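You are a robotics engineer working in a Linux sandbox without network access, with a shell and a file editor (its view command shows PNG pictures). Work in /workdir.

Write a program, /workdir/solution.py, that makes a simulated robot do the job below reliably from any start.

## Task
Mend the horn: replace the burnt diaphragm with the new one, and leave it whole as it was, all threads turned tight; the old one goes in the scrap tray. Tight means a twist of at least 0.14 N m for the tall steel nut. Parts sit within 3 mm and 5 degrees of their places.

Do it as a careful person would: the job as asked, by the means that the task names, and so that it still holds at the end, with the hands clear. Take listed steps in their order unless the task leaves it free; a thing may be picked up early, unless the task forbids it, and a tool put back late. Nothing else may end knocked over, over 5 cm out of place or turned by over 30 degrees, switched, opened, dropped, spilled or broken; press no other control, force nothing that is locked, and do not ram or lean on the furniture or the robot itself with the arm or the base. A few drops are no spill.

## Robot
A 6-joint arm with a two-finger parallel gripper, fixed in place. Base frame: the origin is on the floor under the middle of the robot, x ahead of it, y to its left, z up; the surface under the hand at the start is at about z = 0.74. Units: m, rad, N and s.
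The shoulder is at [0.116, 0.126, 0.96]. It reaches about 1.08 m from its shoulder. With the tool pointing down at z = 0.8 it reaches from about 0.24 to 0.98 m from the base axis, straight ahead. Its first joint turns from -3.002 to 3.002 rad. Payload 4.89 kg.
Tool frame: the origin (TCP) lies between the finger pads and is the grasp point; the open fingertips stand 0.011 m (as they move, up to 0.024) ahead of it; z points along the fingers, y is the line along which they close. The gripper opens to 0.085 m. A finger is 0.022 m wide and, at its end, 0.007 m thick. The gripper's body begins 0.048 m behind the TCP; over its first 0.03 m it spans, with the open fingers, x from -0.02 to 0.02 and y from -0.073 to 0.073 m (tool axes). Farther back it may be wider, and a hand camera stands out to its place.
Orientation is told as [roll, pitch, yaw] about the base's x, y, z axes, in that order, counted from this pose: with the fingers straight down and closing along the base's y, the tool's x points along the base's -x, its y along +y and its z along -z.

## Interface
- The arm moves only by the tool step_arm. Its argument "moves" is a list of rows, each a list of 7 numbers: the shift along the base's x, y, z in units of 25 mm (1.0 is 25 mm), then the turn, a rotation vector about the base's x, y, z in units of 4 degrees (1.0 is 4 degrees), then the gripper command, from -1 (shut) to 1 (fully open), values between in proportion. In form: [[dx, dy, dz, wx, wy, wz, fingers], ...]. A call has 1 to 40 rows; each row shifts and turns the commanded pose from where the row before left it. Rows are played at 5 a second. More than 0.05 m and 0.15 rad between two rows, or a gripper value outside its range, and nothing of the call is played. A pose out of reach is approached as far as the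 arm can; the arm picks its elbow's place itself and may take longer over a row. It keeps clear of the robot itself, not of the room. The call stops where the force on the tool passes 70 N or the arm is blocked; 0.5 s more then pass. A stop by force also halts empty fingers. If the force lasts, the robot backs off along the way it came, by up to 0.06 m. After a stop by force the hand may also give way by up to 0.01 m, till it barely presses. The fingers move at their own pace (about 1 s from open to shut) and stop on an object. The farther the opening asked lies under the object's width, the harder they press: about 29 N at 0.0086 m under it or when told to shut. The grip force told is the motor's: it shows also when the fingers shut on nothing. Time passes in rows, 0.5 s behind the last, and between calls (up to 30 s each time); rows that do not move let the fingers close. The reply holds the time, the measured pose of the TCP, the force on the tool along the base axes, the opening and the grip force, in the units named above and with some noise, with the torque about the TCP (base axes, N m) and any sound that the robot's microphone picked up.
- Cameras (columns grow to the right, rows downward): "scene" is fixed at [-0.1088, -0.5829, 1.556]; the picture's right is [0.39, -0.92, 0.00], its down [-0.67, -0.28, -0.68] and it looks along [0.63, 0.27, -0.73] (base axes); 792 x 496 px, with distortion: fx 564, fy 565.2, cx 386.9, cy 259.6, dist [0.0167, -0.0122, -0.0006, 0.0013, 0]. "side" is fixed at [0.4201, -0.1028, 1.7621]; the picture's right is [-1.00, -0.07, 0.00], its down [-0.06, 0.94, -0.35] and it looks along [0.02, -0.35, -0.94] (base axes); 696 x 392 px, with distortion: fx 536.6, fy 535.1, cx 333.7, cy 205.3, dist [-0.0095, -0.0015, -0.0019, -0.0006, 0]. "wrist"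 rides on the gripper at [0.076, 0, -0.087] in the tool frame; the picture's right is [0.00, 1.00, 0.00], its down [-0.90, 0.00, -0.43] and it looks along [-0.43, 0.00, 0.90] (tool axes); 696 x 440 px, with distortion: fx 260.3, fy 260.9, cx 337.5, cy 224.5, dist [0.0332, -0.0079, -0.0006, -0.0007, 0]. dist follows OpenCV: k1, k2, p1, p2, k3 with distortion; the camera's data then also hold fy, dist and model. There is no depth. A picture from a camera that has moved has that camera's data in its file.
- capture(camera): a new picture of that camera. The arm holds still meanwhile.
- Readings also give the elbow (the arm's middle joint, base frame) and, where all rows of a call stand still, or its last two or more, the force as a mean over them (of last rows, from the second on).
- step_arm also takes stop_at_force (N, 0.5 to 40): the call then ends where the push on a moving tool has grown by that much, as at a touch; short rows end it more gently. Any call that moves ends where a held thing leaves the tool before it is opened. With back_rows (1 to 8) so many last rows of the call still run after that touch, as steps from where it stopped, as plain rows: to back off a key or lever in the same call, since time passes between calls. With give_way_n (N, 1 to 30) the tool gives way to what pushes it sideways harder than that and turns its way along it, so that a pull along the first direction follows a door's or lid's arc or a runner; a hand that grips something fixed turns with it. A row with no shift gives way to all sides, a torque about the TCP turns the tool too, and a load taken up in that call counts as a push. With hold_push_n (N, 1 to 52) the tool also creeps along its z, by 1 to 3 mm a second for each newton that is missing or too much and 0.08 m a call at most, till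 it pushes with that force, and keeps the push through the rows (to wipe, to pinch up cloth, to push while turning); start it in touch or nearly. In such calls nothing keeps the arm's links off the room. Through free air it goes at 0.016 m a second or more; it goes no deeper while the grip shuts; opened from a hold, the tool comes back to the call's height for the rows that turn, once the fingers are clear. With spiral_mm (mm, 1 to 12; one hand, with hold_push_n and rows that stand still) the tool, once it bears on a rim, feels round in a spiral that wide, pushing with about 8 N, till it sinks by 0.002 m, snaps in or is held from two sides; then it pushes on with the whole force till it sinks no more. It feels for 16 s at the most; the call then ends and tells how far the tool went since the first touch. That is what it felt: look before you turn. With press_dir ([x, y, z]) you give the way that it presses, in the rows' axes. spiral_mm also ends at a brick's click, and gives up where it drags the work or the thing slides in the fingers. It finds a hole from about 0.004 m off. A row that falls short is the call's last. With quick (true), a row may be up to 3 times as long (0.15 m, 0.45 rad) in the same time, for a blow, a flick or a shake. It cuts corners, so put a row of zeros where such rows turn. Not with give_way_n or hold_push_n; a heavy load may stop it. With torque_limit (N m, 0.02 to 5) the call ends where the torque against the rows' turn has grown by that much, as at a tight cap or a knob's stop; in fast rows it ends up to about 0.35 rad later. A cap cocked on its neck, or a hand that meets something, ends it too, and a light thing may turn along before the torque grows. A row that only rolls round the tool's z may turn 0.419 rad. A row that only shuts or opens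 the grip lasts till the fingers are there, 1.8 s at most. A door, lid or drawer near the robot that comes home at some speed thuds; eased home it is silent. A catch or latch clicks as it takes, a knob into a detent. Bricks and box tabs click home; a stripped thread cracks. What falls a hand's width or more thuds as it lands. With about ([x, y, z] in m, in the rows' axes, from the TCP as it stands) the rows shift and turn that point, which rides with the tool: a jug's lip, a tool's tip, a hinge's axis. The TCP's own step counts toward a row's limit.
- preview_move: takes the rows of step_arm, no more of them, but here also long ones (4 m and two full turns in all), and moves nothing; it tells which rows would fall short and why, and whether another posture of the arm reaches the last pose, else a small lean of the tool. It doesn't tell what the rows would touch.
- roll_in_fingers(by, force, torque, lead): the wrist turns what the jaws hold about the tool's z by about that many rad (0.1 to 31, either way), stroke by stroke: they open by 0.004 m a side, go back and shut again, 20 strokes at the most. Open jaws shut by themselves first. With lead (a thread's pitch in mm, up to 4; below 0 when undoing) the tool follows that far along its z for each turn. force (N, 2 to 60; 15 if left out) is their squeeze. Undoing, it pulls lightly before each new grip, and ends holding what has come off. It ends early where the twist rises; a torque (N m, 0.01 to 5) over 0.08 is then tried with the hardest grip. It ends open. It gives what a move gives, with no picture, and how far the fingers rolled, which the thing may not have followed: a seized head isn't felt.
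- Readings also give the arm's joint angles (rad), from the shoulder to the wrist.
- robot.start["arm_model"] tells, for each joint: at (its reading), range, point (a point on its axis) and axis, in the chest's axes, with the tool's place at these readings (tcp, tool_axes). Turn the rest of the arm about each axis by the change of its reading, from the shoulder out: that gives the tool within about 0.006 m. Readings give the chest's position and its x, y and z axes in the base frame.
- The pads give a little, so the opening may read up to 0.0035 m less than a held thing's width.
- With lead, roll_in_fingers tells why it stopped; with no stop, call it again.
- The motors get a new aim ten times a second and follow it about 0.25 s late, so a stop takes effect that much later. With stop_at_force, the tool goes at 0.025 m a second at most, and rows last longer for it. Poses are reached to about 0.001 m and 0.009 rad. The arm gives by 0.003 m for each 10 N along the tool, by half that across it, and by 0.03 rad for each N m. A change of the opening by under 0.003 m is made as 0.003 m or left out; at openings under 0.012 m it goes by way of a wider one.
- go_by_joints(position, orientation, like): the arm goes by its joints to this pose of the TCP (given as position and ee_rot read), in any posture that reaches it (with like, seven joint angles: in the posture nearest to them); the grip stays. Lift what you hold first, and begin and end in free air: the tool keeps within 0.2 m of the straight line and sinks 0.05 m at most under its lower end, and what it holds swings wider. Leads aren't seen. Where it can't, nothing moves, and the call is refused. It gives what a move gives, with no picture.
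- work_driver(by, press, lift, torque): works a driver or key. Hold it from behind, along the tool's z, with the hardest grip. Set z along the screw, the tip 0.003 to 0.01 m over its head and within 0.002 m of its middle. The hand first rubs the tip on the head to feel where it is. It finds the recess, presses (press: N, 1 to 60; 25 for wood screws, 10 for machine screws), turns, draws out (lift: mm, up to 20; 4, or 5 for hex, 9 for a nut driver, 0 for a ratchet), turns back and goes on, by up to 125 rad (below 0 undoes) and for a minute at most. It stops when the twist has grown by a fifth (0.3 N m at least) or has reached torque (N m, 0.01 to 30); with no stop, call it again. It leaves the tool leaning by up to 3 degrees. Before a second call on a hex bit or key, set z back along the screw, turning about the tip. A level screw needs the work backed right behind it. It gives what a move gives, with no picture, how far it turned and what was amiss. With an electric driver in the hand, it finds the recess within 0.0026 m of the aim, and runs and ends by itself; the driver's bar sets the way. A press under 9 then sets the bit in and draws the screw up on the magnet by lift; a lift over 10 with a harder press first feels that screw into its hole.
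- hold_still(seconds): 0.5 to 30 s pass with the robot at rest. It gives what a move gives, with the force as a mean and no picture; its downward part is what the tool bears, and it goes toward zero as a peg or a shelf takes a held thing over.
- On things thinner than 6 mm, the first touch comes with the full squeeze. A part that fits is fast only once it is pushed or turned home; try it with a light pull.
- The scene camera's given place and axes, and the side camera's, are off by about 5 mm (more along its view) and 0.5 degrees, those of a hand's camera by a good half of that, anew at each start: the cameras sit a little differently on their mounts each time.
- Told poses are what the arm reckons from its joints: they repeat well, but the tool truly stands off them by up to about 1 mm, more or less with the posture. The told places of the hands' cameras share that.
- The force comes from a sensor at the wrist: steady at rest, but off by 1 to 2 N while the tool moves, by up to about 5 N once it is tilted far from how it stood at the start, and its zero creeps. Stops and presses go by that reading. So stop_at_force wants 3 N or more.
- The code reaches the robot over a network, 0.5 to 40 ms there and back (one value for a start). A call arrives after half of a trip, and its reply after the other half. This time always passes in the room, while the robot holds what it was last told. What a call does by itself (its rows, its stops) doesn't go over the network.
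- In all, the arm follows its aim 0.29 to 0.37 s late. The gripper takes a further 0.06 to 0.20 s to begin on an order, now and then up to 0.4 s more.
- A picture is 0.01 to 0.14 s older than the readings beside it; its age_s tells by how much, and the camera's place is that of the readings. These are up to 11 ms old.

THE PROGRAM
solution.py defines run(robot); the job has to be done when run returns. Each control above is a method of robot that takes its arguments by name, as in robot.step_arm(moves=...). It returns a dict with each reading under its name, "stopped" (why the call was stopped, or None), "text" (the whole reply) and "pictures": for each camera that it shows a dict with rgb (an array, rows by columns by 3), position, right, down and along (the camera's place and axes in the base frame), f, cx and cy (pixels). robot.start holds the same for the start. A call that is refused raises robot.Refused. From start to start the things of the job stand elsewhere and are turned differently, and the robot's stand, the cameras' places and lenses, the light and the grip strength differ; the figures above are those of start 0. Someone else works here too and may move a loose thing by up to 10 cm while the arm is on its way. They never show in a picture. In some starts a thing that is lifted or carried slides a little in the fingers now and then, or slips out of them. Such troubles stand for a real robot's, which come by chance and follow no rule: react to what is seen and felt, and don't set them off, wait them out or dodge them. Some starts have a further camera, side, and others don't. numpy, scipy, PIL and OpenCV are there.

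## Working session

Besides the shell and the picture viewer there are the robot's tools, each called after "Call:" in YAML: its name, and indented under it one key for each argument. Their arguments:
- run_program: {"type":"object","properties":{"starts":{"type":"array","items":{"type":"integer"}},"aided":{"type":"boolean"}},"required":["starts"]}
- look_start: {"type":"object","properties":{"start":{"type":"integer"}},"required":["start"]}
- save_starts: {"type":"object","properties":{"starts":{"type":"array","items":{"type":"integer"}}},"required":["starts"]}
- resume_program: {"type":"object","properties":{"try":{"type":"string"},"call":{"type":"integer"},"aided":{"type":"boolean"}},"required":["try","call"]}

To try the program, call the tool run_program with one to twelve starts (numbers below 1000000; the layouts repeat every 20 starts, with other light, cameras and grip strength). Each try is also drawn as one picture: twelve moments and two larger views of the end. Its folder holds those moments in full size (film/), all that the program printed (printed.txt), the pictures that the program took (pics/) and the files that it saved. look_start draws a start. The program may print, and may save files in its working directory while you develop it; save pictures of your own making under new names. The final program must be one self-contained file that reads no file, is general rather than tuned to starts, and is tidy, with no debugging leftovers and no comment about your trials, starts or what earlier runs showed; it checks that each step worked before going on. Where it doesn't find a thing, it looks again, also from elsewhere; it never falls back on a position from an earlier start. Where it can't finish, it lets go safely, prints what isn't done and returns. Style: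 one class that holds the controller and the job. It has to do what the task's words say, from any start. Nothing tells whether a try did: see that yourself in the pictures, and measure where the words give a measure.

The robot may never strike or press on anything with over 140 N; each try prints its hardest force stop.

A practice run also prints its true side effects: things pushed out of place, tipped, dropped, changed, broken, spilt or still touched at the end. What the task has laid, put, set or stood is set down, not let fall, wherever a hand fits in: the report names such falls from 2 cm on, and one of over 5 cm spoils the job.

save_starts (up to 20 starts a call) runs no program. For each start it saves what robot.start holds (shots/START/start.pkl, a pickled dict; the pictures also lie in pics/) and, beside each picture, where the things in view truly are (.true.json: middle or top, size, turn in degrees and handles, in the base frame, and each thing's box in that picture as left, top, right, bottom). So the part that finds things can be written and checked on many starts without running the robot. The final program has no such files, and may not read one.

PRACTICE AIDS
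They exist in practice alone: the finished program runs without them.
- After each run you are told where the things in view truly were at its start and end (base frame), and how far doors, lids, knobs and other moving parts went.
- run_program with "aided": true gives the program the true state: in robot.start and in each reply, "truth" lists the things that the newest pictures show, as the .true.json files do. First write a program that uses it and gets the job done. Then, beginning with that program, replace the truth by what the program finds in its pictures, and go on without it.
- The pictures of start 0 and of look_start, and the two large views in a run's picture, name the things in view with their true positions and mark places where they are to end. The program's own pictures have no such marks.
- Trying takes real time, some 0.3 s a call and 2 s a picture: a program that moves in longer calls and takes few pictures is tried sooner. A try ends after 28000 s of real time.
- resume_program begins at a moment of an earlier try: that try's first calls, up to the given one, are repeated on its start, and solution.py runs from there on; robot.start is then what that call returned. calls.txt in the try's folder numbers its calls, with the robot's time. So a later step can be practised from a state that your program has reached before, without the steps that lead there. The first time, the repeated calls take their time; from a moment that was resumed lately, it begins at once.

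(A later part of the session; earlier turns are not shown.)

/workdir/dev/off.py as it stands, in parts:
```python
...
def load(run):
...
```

Call:
run_program:
  starts: [60,61,62,63,64,65,66,67,68,69,70,71]

```text
start 60: the program ran to its end; ended at 1134 s after 643 calls; force stops 0; side effects: none; picture: runs/036_start60/film.png
truly, at the start (base frame, m): new diaphragm middle [0.412, -0.386, 0.773], turned -135.0 degrees; blue rear cover middle [0.597, -0.3, 0.864], turned -135.0 degrees; tall steel nut middle [0.626, -0.33, 0.866], turned -135.0 degrees; tall steel nut middle [0.608, -0.259, 0.866], turned -135.0 degrees; tall steel nut middle [0.556, -0.311, 0.866], turned -135.0 degrees; scrap tray top [0.273, -0.462, 0.744], turned -116.0 degrees; horn body middle [0.597, -0.3, 0.799], turned -135.0 degrees; green spares carton middle [0.412, -0.386, 0.752], turned -160.0 degrees; horn tweeter leaflet middle [0.765, -0.567, 0.873], turned -138.0 degrees; scrap tray middle [0.273, -0.462, 0.751], turned -116.0 degrees
truly, at the end (base frame, m): new diaphragm middle [0.598, -0.3, 0.851], turned -135.0 degrees; blue rear cover middle [0.598, -0.299, 0.864], turned -135.0 degrees; tall steel nut middle [0.627, -0.329, 0.866], turned -97.0 degrees; tall steel nut middle [0.608, -0.259, 0.866], turned -93.0 degrees; tall steel nut middle [0.557, -0.311, 0.866], turned -58.0 degrees; burnt diaphragm middle [0.274, -0.463, 0.753], turned -171.0 degrees; scrap tray top [0.273, -0.462, 0.744], turned -116.0 degrees; horn body middle [0.597, -0.3, 0.799], turned -135.0 degrees; green spares carton middle [0.412, -0.386, 0.752], turned -160.0 degrees; horn tweeter leaflet middle [0.765, -0.567, 0.873], turned -138.0 degrees; scrap tray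 middle [0.273, -0.462, 0.751], turned -116.0 degrees
The horn is mended.

start 61: the program ran to its end; ended at 1162 s after 665 calls; force stops 0; side effects: none; picture: runs/036_start61/film.png
truly, at the start (base frame, m): new diaphragm middle [0.5, 0.159, 0.773], turned -89.0 degrees; blue rear cover middle [0.584, 0.31, 0.864], turned -90.0 degrees; tall steel nut middle [0.626, 0.31, 0.866], turned -90.0 degrees; tall steel nut middle [0.563, 0.346, 0.866], turned -90.0 degrees; tall steel nut middle [0.563, 0.274, 0.866], turned -90.0 degrees; scrap tray top [0.562, -0.011, 0.744], turned -81.0 degrees; scrap tray middle [0.562, -0.011, 0.751], turned -81.0 degrees; black thumb nut middle [0.566, -0.158, 0.75], turned -90.0 degrees; blue relay middle [0.616, -0.152, 0.753], turned -98.0 degrees; green spares carton middle [0.5, 0.159, 0.752], turned -114.0 degrees; black thumb nut middle [0.519, -0.158, 0.75], turned -90.0 degrees; rubber pad middle [0.536, -0.23, 0.762], turned -90.0 degrees; clamp disc middle [0.622, -0.23, 0.762], turned -90.0 degrees; disc rest middle [0.579, -0.23, 0.75], turned -90.0 degrees
truly, at the end (base frame, m): new diaphragm middle [0.584, 0.311, 0.851], turned -90.0 degrees; blue rear cover middle [0.584, 0.311, 0.864], turned -90.0 degrees; tall steel nut middle [0.626, 0.31, 0.866], turned 16.0 degrees; tall steel nut middle [0.563, 0.347, 0.866], turned 8.0 degrees; tall steel nut middle [0.563, 0.274, 0.866], turned 8.0 degrees; burnt diaphragm middle [0.562, -0.01, 0.753], turned -107.0 degrees; scrap tray top [0.562, -0.011, 0.744], turned -81.0 degrees; horn body middle [0.584, 0.311, 0.799], turned -90.0 degrees; green spares carton middle [0.5, 0.159, 0.752], turned -114.0 degrees; scrap tray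 middle [0.562, -0.011, 0.751], turned -81.0 degrees
The horn is mended.

start 62: the program ran to its end; ended at 1122 s after 610 calls; force stops 0; side effects: none; picture: runs/036_start62/film.png
truly, at the start (base frame, m): new diaphragm middle [0.604, -0.392, 0.773], turned -86.0 degrees; blue rear cover middle [0.738, -0.229, 0.864], turned -135.0 degrees; tall steel nut middle [0.768, -0.259, 0.866], turned -135.0 degrees; tall steel nut middle [0.749, -0.189, 0.866], turned -135.0 degrees; tall steel nut middle [0.698, -0.24, 0.866], turned -135.0 degrees; scrap tray top [0.411, -0.389, 0.744], turned -141.0 degrees; green spares carton middle [0.604, -0.392, 0.752], turned -111.0 degrees; scrap tray middle [0.411, -0.389, 0.751], turned -141.0 degrees; black thumb nut middle [0.361, -0.514, 0.75], turned -135.0 degrees; black thumb nut middle [0.395, -0.547, 0.75], turned -135.0 degrees; blue relay middle [0.434, -0.578, 0.753], turned -143.0 degrees; horn body middle [0.738, -0.229, 0.799], turned -135.0 degrees; rubber pad middle [0.322, -0.577, 0.762], turned -135.0 degrees; clamp disc middle [0.383, -0.638, 0.762], turned -135.0 degrees; disc rest middle [0.353, -0.607, 0.75], turned -135.0 degrees; horn tweeter leaflet middle [0.884, -0.494, 0.873], turned -137.0 degrees
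truly, at the end (base frame, m): new diaphragm middle [0.737, -0.23, 0.851], turned -134.0 degrees; blue rear cover middle [0.736, -0.23, 0.864], turned -135.0 degrees; tall steel nut middle [0.767, -0.259, 0.866], turned -89.0 degrees; tall steel nut middle [0.748, -0.189, 0.866], turned -83.0 degrees; tall steel nut middle [0.696, -0.241, 0.866], turned -88.0 degrees; burnt diaphragm middle [0.41, -0.389, 0.753], turned -153.0 degrees; scrap tray top [0.411, -0.389, 0.744], turned -141.0 degrees; horn body middle [0.737, -0.23, 0.799], turned -135.0 degrees; green spares carton middle [0.605, -0.392, 0.752], turned -111.0 degrees; horn tweeter leaflet middle [0.884, -0.494, 0.873], turned -137.0 degrees; scrap tray middle [0.411, -0.389, 0.751], turned -141.0 degrees
The horn is mended.

start 63: the program ran to its end; ended at 1180 s after 665 calls; force stops 0; side effects: none; picture: runs/036_start63/film.png
truly, at the start (base frame, m): new diaphragm middle [0.516, 0.073, 0.773], turned -67.0 degrees; blue rear cover middle [0.584, 0.26, 0.864], turned -90.0 degrees; tall steel nut middle [0.626, 0.26, 0.866], turned -90.0 degrees; tall steel nut middle [0.563, 0.297, 0.866], turned -90.0 degrees; tall steel nut middle [0.563, 0.224, 0.866], turned -90.0 degrees; scrap tray top [0.53, -0.059, 0.744], turned -70.0 degrees; green spares carton middle [0.516, 0.073, 0.752], turned -92.0 degrees; horn body middle [0.584, 0.26, 0.799], turned -90.0 degrees; scrap tray middle [0.53, -0.059, 0.751], turned -70.0 degrees; horn tweeter leaflet middle [0.834, -0.021, 0.873], turned -81.0 degrees
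truly, at the end (base frame, m): new diaphragm middle [0.583, 0.26, 0.851], turned -90.0 degrees; blue rear cover middle [0.583, 0.261, 0.864], turned -90.0 degrees; tall steel nut middle [0.625, 0.26, 0.866], turned -6.0 degrees; tall steel nut middle [0.562, 0.297, 0.866], turned 18.0 degrees; tall steel nut middle [0.562, 0.224, 0.866], turned -6.0 degrees; burnt diaphragm middle [0.531, -0.06, 0.753], turned -113.0 degrees; scrap tray top [0.53, -0.059, 0.744], turned -70.0 degrees; horn body middle [0.583, 0.26, 0.799], turned -90.0 degrees; green spares carton middle [0.516, 0.073, 0.752], turned -92.0 degrees; scrap tray middle [0.53, -0.059, 0.751], turned -70.0 degrees; horn tweeter leaflet middle [0.834, -0.021, 0.873], turned -81.0 degrees
Trying again: the cover has left the fingers
The horn is mended.

start 64: the program ran to its end; ended at 1302 s after 694 calls; force stops 0; side effects: none; picture: runs/036_start64/film.png
truly, at the start (base frame, m): new diaphragm middle [0.599, 0.154, 0.773], turned -44.0 degrees; blue rear cover middle [0.584, 0.31, 0.864], turned -90.0 degrees; tall steel nut middle [0.626, 0.31, 0.866], turned -90.0 degrees; tall steel nut middle [0.563, 0.346, 0.866], turned -90.0 degrees; tall steel nut middle [0.563, 0.274, 0.866], turned -90.0 degrees; scrap tray top [0.533, -0.005, 0.744], turned -79.0 degrees; horn body middle [0.584, 0.31, 0.799], turned -90.0 degrees; green spares carton middle [0.599, 0.154, 0.752], turned -69.0 degrees
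truly, at the end (base frame, m): new diaphragm middle [0.586, 0.31, 0.851], turned -90.0 degrees; blue rear cover middle [0.586, 0.311, 0.864], turned -90.0 degrees; tall steel nut middle [0.627, 0.31, 0.866], turned 6.0 degrees; tall steel nut middle [0.564, 0.346, 0.866], turned 97.0 degrees; tall steel nut middle [0.564, 0.274, 0.866], turned 3.0 degrees; burnt diaphragm middle [0.535, -0.005, 0.753], turned -107.0 degrees; scrap tray top [0.533, -0.005, 0.744], turned -79.0 degrees; horn body middle [0.585, 0.31, 0.799], turned -90.0 degrees; green spares carton middle [0.599, 0.154, 0.752], turned -69.0 degrees; scrap tray middle [0.533, -0.005, 0.751], turned -79.0 degrees; horn tweeter leaflet middle [0.884, 0.061, 0.873], turned -83.0 degrees
Trying again: nut 2 has left the fingers
The horn is mended.

start 65: the program ran to its end; ended at 1155 s after 627 calls; force stops 0; side effects: none; picture: runs/036_start65/film.png
truly, at the start (base frame, m): new diaphragm middle [0.571, -0.327, 0.773], turned -88.0 degrees; blue rear cover middle [0.703, -0.194, 0.864], turned -135.0 degrees; tall steel nut middle [0.733, -0.223, 0.866], turned -135.0 degrees; tall steel nut middle [0.714, -0.153, 0.866], turned -135.0 degrees; tall steel nut middle [0.662, -0.205, 0.866], turned -135.0 degrees; scrap tray top [0.424, -0.364, 0.744], turned -135.0 degrees
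truly, at the end (base frame, m): new diaphragm middle [0.703, -0.193, 0.851], turned -134.0 degrees; blue rear cover middle [0.703, -0.193, 0.864], turned -135.0 degrees; tall steel nut middle [0.733, -0.223, 0.866], turned -27.0 degrees; tall steel nut middle [0.714, -0.153, 0.866], turned -30.0 degrees; tall steel nut middle [0.663, -0.204, 0.866], turned -32.0 degrees; burnt diaphragm middle [0.424, -0.365, 0.753], turned -150.0 degrees; scrap tray top [0.424, -0.364, 0.744], turned -135.0 degrees; horn body middle [0.703, -0.194, 0.799], turned -135.0 degrees; green spares carton middle [0.571, -0.327, 0.752], turned -113.0 degrees; horn tweeter leaflet middle [0.85, -0.47, 0.873], turned -146.0 degrees; scrap tray middle [0.424, -0.364, 0.751], turned -135.0 degrees
The horn is mended.

start 66: the program ran to its end; ended at 1232 s after 673 calls; force stops 0; side effects: none; picture: runs/036_start66/film.png
truly, at the start (base frame, m): new diaphragm middle [0.552, 0.053, 0.773], turned -41.0 degrees; blue rear cover middle [0.584, 0.21, 0.864], turned -90.0 degrees; tall steel nut middle [0.626, 0.21, 0.866], turned -90.0 degrees; tall steel nut middle [0.563, 0.246, 0.866], turned -90.0 degrees; tall steel nut middle [0.563, 0.174, 0.866], turned -90.0 degrees; scrap tray top [0.529, -0.112, 0.744], turned -74.0 degrees; horn body middle [0.584, 0.21, 0.799], turned -90.0 degrees; green spares carton middle [0.552, 0.053, 0.752], turned -66.0 degrees; horn tweeter leaflet middle [0.827, 0.061, 0.873], turned -86.0 degrees; scrap tray middle [0.529, -0.112, 0.751], turned -74.0 degrees
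truly, at the end (base frame, m): new diaphragm middle [0.584, 0.208, 0.851], turned -90.0 degrees; blue rear cover middle [0.584, 0.207, 0.864], turned -90.0 degrees; tall steel nut middle [0.626, 0.208, 0.866], turned -129.0 degrees; tall steel nut middle [0.563, 0.244, 0.866], turned -18.0 degrees; tall steel nut middle [0.563, 0.172, 0.866], turned -91.0 degrees; burnt diaphragm middle [0.529, -0.113, 0.753], turned -120.0 degrees; scrap tray top [0.529, -0.112, 0.744], turned -74.0 degrees; horn body middle [0.584, 0.208, 0.799], turned -90.0 degrees; green spares carton middle [0.552, 0.053, 0.752], turned -66.0 degrees; horn tweeter leaflet middle [0.827, 0.061, 0.873], turned -86.0 degrees; scrap tray middle [0.529, -0.112, 0.751], turned -74.0 degrees
Trying again: the cover has left the fingers
The horn is mended.

start 67: the program ran to its end; ended at 1326 s after 737 calls; force stops 0; side effects: none; picture: runs/036_start67/film.png
truly, at the start (base frame, m): new diaphragm middle [0.58, -0.002, 0.773], turned -64.0 degrees; blue rear cover middle [0.584, 0.21, 0.864], turned -90.0 degrees; tall steel nut middle [0.626, 0.21, 0.866], turned -90.0 degrees; tall steel nut middle [0.563, 0.246, 0.866], turned -90.0 degrees; tall steel nut middle [0.563, 0.174, 0.866], turned -90.0 degrees; scrap tray top [0.444, -0.126, 0.744], turned -78.0 degrees; horn body middle [0.584, 0.21, 0.799], turned -90.0 degrees; green spares carton middle [0.58, -0.002, 0.752], turned -89.0 degrees; horn tweeter leaflet middle [0.879, 0.058, 0.873], turned -79.0 degrees
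truly, at the end (base frame, m): new diaphragm middle [0.584, 0.212, 0.851], turned -90.0 degrees; blue rear cover middle [0.584, 0.212, 0.864], turned -90.0 degrees; tall steel nut middle [0.626, 0.211, 0.866], turned 39.0 degrees; tall steel nut middle [0.563, 0.248, 0.866], turned -20.0 degrees; tall steel nut middle [0.563, 0.175, 0.866], turned 174.0 degrees; burnt diaphragm middle [0.444, -0.126, 0.753], turned -127.0 degrees; scrap tray top [0.444, -0.126, 0.744], turned -78.0 degrees; horn body middle [0.584, 0.211, 0.799], turned -90.0 degrees; green spares carton middle [0.58, -0.002, 0.752], turned -89.0 degrees; horn tweeter leaflet middle [0.879, 0.058, 0.873], turned -79.0 degrees; scrap tray middle [0.444, -0.126, 0.751], turned -78.0 degrees
Trying again: nut 3 has left the fingers
Trying again: the damping ring has left the fingers
The horn is mended.

start 68: the program ran to its end; ended at 1184 s after 668 calls; force stops 0; side effects: none; picture: runs/036_start68/film.png
truly, at the start (base frame, m): new diaphragm middle [0.561, 0.001, 0.773], turned -50.0 degrees; blue rear cover middle [0.584, 0.21, 0.864], turned -90.0 degrees; tall steel nut middle [0.626, 0.21, 0.866], turned -90.0 degrees; tall steel nut middle [0.563, 0.246, 0.866], turned -90.0 degrees; tall steel nut middle [0.563, 0.174, 0.866], turned -90.0 degrees; scrap tray top [0.68, -0.074, 0.744], turned -91.0 degrees; green spares carton middle [0.561, 0.001, 0.752], turned -75.0 degrees; scrap tray middle [0.68, -0.074, 0.751], turned -91.0 degrees; horn body middle [0.584, 0.21, 0.799], turned -90.0 degrees; blue relay middle [0.616, -0.252, 0.753], turned -98.0 degrees; black thumb nut middle [0.566, -0.258, 0.75], turned -90.0 degrees; black thumb nut middle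 [0.519, -0.258, 0.75], turned -90.0 degrees; horn tweeter leaflet middle [0.88, -0.087, 0.873], turned -90.0 degrees; rubber pad middle [0.536, -0.33, 0.762], turned -90.0 degrees; clamp disc middle [0.622, -0.33, 0.762], turned -90.0 degrees; disc rest middle [0.579, -0.33, 0.75], turned -90.0 degrees
truly, at the end (base frame, m): new diaphragm middle [0.584, 0.21, 0.851], turned -90.0 degrees; blue rear cover middle [0.584, 0.212, 0.864], turned -90.0 degrees; tall steel nut middle [0.626, 0.21, 0.866], turned 17.0 degrees; tall steel nut middle [0.563, 0.247, 0.866], turned 0.0 degrees; tall steel nut middle [0.562, 0.174, 0.866], turned -48.0 degrees; burnt diaphragm middle [0.68, -0.074, 0.753], turned -110.0 degrees; scrap tray top [0.68, -0.074, 0.744], turned -91.0 degrees; horn body middle [0.584, 0.211, 0.799], turned -90.0 degrees; green spares carton middle [0.561, 0.001, 0.752], turned -75.0 degrees; scrap tray middle [0.68, -0.074, 0.751], turned -91.0 degrees
The horn is mended.

start 69: the program ran to its end; ended at 1162 s after 640 calls; force stops 0; side effects: none; picture: runs/036_start69/film.png
truly, at the start (base frame, m): new diaphragm middle [0.589, 0.083, 0.773], turned -49.0 degrees; blue rear cover middle [0.584, 0.26, 0.864], turned -90.0 degrees; tall steel nut middle [0.626, 0.26, 0.866], turned -90.0 degrees; tall steel nut middle [0.563, 0.296, 0.866], turned -90.0 degrees; tall steel nut middle [0.563, 0.224, 0.866], turned -90.0 degrees; scrap tray top [0.469, -0.066, 0.744], turned -107.0 degrees; horn body middle [0.584, 0.26, 0.799], turned -90.0 degrees
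truly, at the end (base frame, m): new diaphragm middle [0.585, 0.26, 0.851], turned -90.0 degrees; blue rear cover middle [0.585, 0.26, 0.864], turned -90.0 degrees; tall steel nut middle [0.626, 0.26, 0.866], turned 1.0 degrees; tall steel nut middle [0.564, 0.296, 0.866], turned 6.0 degrees; tall steel nut middle [0.563, 0.224, 0.866], turned -94.0 degrees; burnt diaphragm middle [0.47, -0.066, 0.753], turned -118.0 degrees; scrap tray top [0.469, -0.066, 0.744], turned -107.0 degrees; horn body middle [0.584, 0.26, 0.799], turned -90.0 degrees; green spares carton middle [0.589, 0.083, 0.752], turned -74.0 degrees; horn tweeter leaflet middle [0.879, 0.176, 0.873], turned -76.0 degrees; scrap tray middle [0.469, -0.066, 0.751], turned -107.0 degrees
The horn is mended.

start 70: the program ran to its end; ended at 1180 s after 654 calls; force stops 0; side effects: none; picture: runs/036_start70/film.png
truly, at the start (base frame, m): new diaphragm middle [0.526, -0.443, 0.773], turned -99.0 degrees; blue rear cover middle [0.667, -0.3, 0.864], turned -135.0 degrees; tall steel nut middle [0.697, -0.33, 0.866], turned -135.0 degrees; tall steel nut middle [0.678, -0.259, 0.866], turned -135.0 degrees; tall steel nut middle [0.627, -0.311, 0.866], turned -135.0 degrees; scrap tray top [0.402, -0.513, 0.744], turned -135.0 degrees; scrap tray middle [0.402, -0.513, 0.751], turned -135.0 degrees; green spares carton middle [0.526, -0.443, 0.752], turned -124.0 degrees; black thumb nut middle [0.291, -0.585, 0.75], turned -135.0 degrees; black thumb nut middle [0.324, -0.618, 0.75], turned -135.0 degrees
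truly, at the end (base frame, m): new diaphragm middle [0.667, -0.3, 0.851], turned -135.0 degrees; blue rear cover middle [0.666, -0.3, 0.864], turned -135.0 degrees; tall steel nut middle [0.697, -0.33, 0.866], turned -41.0 degrees; tall steel nut middle [0.677, -0.26, 0.866], turned -48.0 degrees; tall steel nut middle [0.626, -0.312, 0.866], turned -9.0 degrees; burnt diaphragm middle [0.402, -0.514, 0.753], turned -159.0 degrees; scrap tray top [0.402, -0.513, 0.744], turned -135.0 degrees; horn body middle [0.667, -0.3, 0.799], turned -135.0 degrees; green spares carton middle [0.526, -0.443, 0.752], turned -124.0 degrees; horn tweeter leaflet middle [0.851, -0.563, 0.873], turned -142.0 degrees; scrap tray middle [0.402, -0.513, 0.751], turned -135.0 degrees
The horn is mended.

start 71: the program ran to its end; ended at 1195 s after 648 calls; force stops 0; side effects: none; picture: runs/036_start71/film.png
truly, at the start (base frame, m): new diaphragm middle [0.5, 0.247, 0.773], turned -64.0 degrees; blue rear cover middle [0.534, 0.41, 0.864], turned -90.0 degrees; tall steel nut middle [0.576, 0.41, 0.866], turned -90.0 degrees; tall steel nut middle [0.513, 0.446, 0.866], turned -90.0 degrees; tall steel nut middle [0.513, 0.374, 0.866], turned -90.0 degrees; scrap tray top [0.616, 0.114, 0.744], turned -90.0 degrees; horn body middle [0.534, 0.41, 0.799], turned -90.0 degrees
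truly, at the end (base frame, m): new diaphragm middle [0.536, 0.41, 0.851], turned -90.0 degrees; blue rear cover middle [0.536, 0.41, 0.864], turned -89.0 degrees; tall steel nut middle [0.577, 0.41, 0.866], turned 108.0 degrees; tall steel nut middle [0.514, 0.446, 0.866], turned -69.0 degrees; tall steel nut middle [0.514, 0.374, 0.866], turned -13.0 degrees; burnt diaphragm middle [0.617, 0.114, 0.753], turned -92.0 degrees; scrap tray top [0.616, 0.114, 0.744], turned -90.0 degrees; horn body middle [0.535, 0.41, 0.799], turned -90.0 degrees; green spares carton middle [0.5, 0.247, 0.752], turned -89.0 degrees; scrap tray middle [0.616, 0.114, 0.751], turned -90.0 degrees; horn tweeter leaflet middle [0.861, 0.211, 0.873], turned -90.0 degrees
The horn is mended.
```

View /workdir/runs/036_start67/film.png

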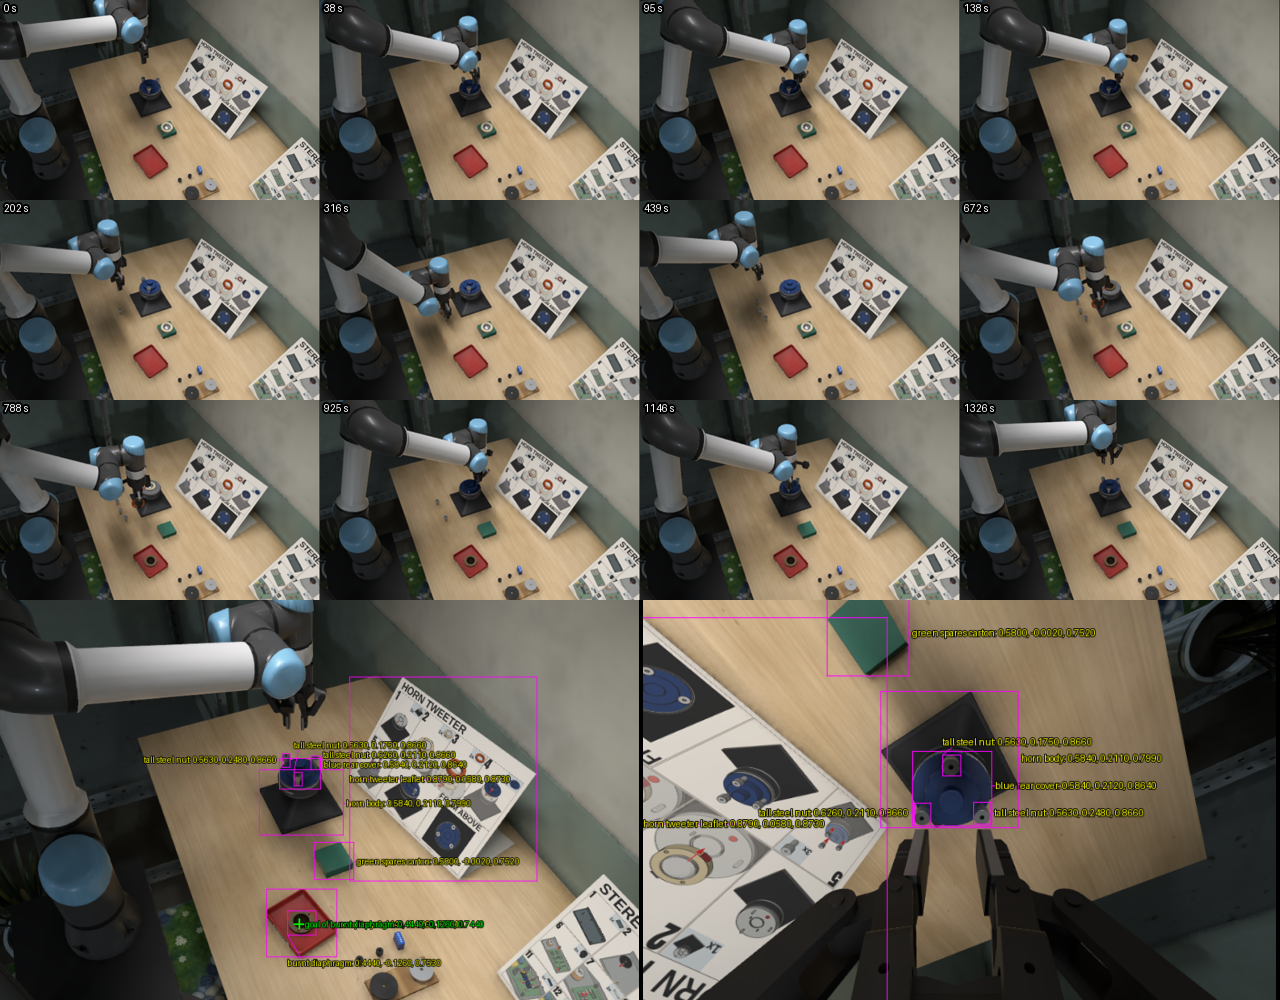

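```bash
cd /workdir; cmp solution.py dev/sol.py && echo same; cat > dev/ringsheet.py <<'E'
# for each run: the last wrist picture that shows the ring in the middle of the frame with open fingers
import sys,glob,json,cv2,numpy as np
ims=[]
for d in sorted(glob.glob(f'runs/{sys.argv[1]}_start*')):
    fs=sorted(glob.glob(d+'/pics/*wrist.png'),key=lambda f:int(f.split('/')[-1].split('_')[0])); best=None
    for f in fs[len(fs)//3:]:
        j=json.load(open(f[:-3]+'json'))
        if not 0.98<j['position'][2]<1.0: continue
        im=cv2.imread(f); c=im[140:320,250:430].astype(float)+6
        if ((c[...,2]/c[...,1]>1.5)&(c[...,0]/c[...,1]<0.6)).sum()>1200 and best is None or best is not None and ((c[...,2]/c[...,1]>1.5)&(c[...,0]/c[...,1]<0.6)).sum()>1200: best=im
    t=cv2.resize(best[110:350,218:458],(220,220)) if best is not None else np.zeros((220,220,3),np.uint8)
    cv2.putText(t,d.split('_')[1],(4,16),0,0.55,(0,255,255),1); ims.append(t)
while len(ims)%6: ims.append(ims[0]*0)
cv2.imwrite('dev/a.png',np.vstack([np.hstack(ims[i:i+6]) for i in range(0,len(ims),6)]))
E
python dev/ringsheet.py 036
```

```text
same
```

View /workdir/dev/a.png

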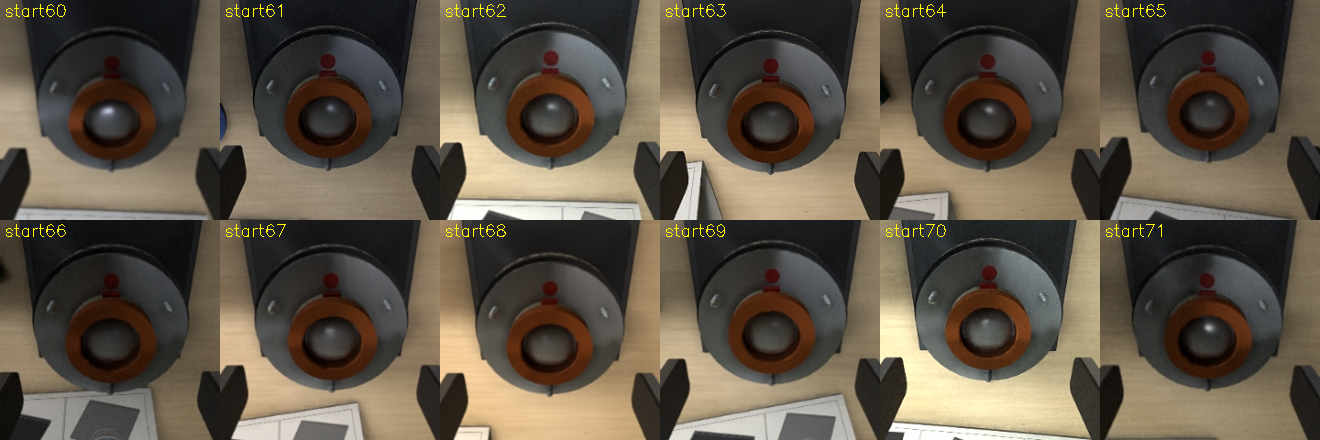

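```bash
cd /workdir && cmp solution.py dev/sol.py && echo same && wc -l solution.py && grep -n "open(\|pickle\|truth\|imwrite\|\.save" solution.py; sed -n 1,60p solution.py
```

```text
same
1389 solution.py
"""Mends the horn: swaps its burnt diaphragm for the new one and closes it again.

Poses are 4 x 4 matrices in the base frame. The hand's frame has its origin at the
TCP, z pointing back along the fingers, y along their closing and the camera on its
-x side. A part's frame has its origin under its middle and z up. The horn's frame
lies on its top plate, with the red mark on the -x side. Units: m, rad, N.
"""
from functools import partial
from types import SimpleNamespace as Record

import cv2
import numpy as np
from numpy.linalg import inv, norm
from scipy.ndimage import binary_dilation, gaussian_filter1d
from scipy.spatial.transform import Rotation


def frame(x=0.0, y=0.0, z=0.0, yaw=0.0, lean=(0.0, 0.0)):
    pose = np.eye(4)
    pose[:3, :3] = Rotation.from_euler('xyz', [*lean, yaw]).as_matrix()
    pose[:3, 3] = x, y, z
    return pose


def nudged(pose, change, axes):
    """The pose shifted and turned about its origin by six numbers along the axes."""
    result = pose.copy()
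    result[:3, :3] = Rotation.from_rotvec(axes @ change[3:]).as_matrix() @ pose[:3, :3]
    result[:3, 3] += axes @ change[:3]
    return result


def apply(pose, points):
    return points @ pose[:3, :3].T + pose[:3, 3]


def wrap(angle):
    return (angle + np.pi) % (2 * np.pi) - np.pi


def heading(pose):
    return np.arctan2(pose[1, 0], pose[0, 0])


def tilt(pose):
    return np.arccos(np.clip(pose[2, 2], -1, 1))


def apart(a, b):
    """The level distance between two poses."""
    return norm(a[:2, 3] - b[:2, 3])


def angle_between(a, b):
    return Rotation.from_matrix(a[:3, :3].T @ b[:3, :3]).magnitude()


def fingertip(width):
    """How far the fingertips stand ahead of the TCP at that opening."""
    return np.interp(width, [0.02, 0.03, 0.056, 0.085], [0.024, 0.0234, 0.0196, 0.011])
```

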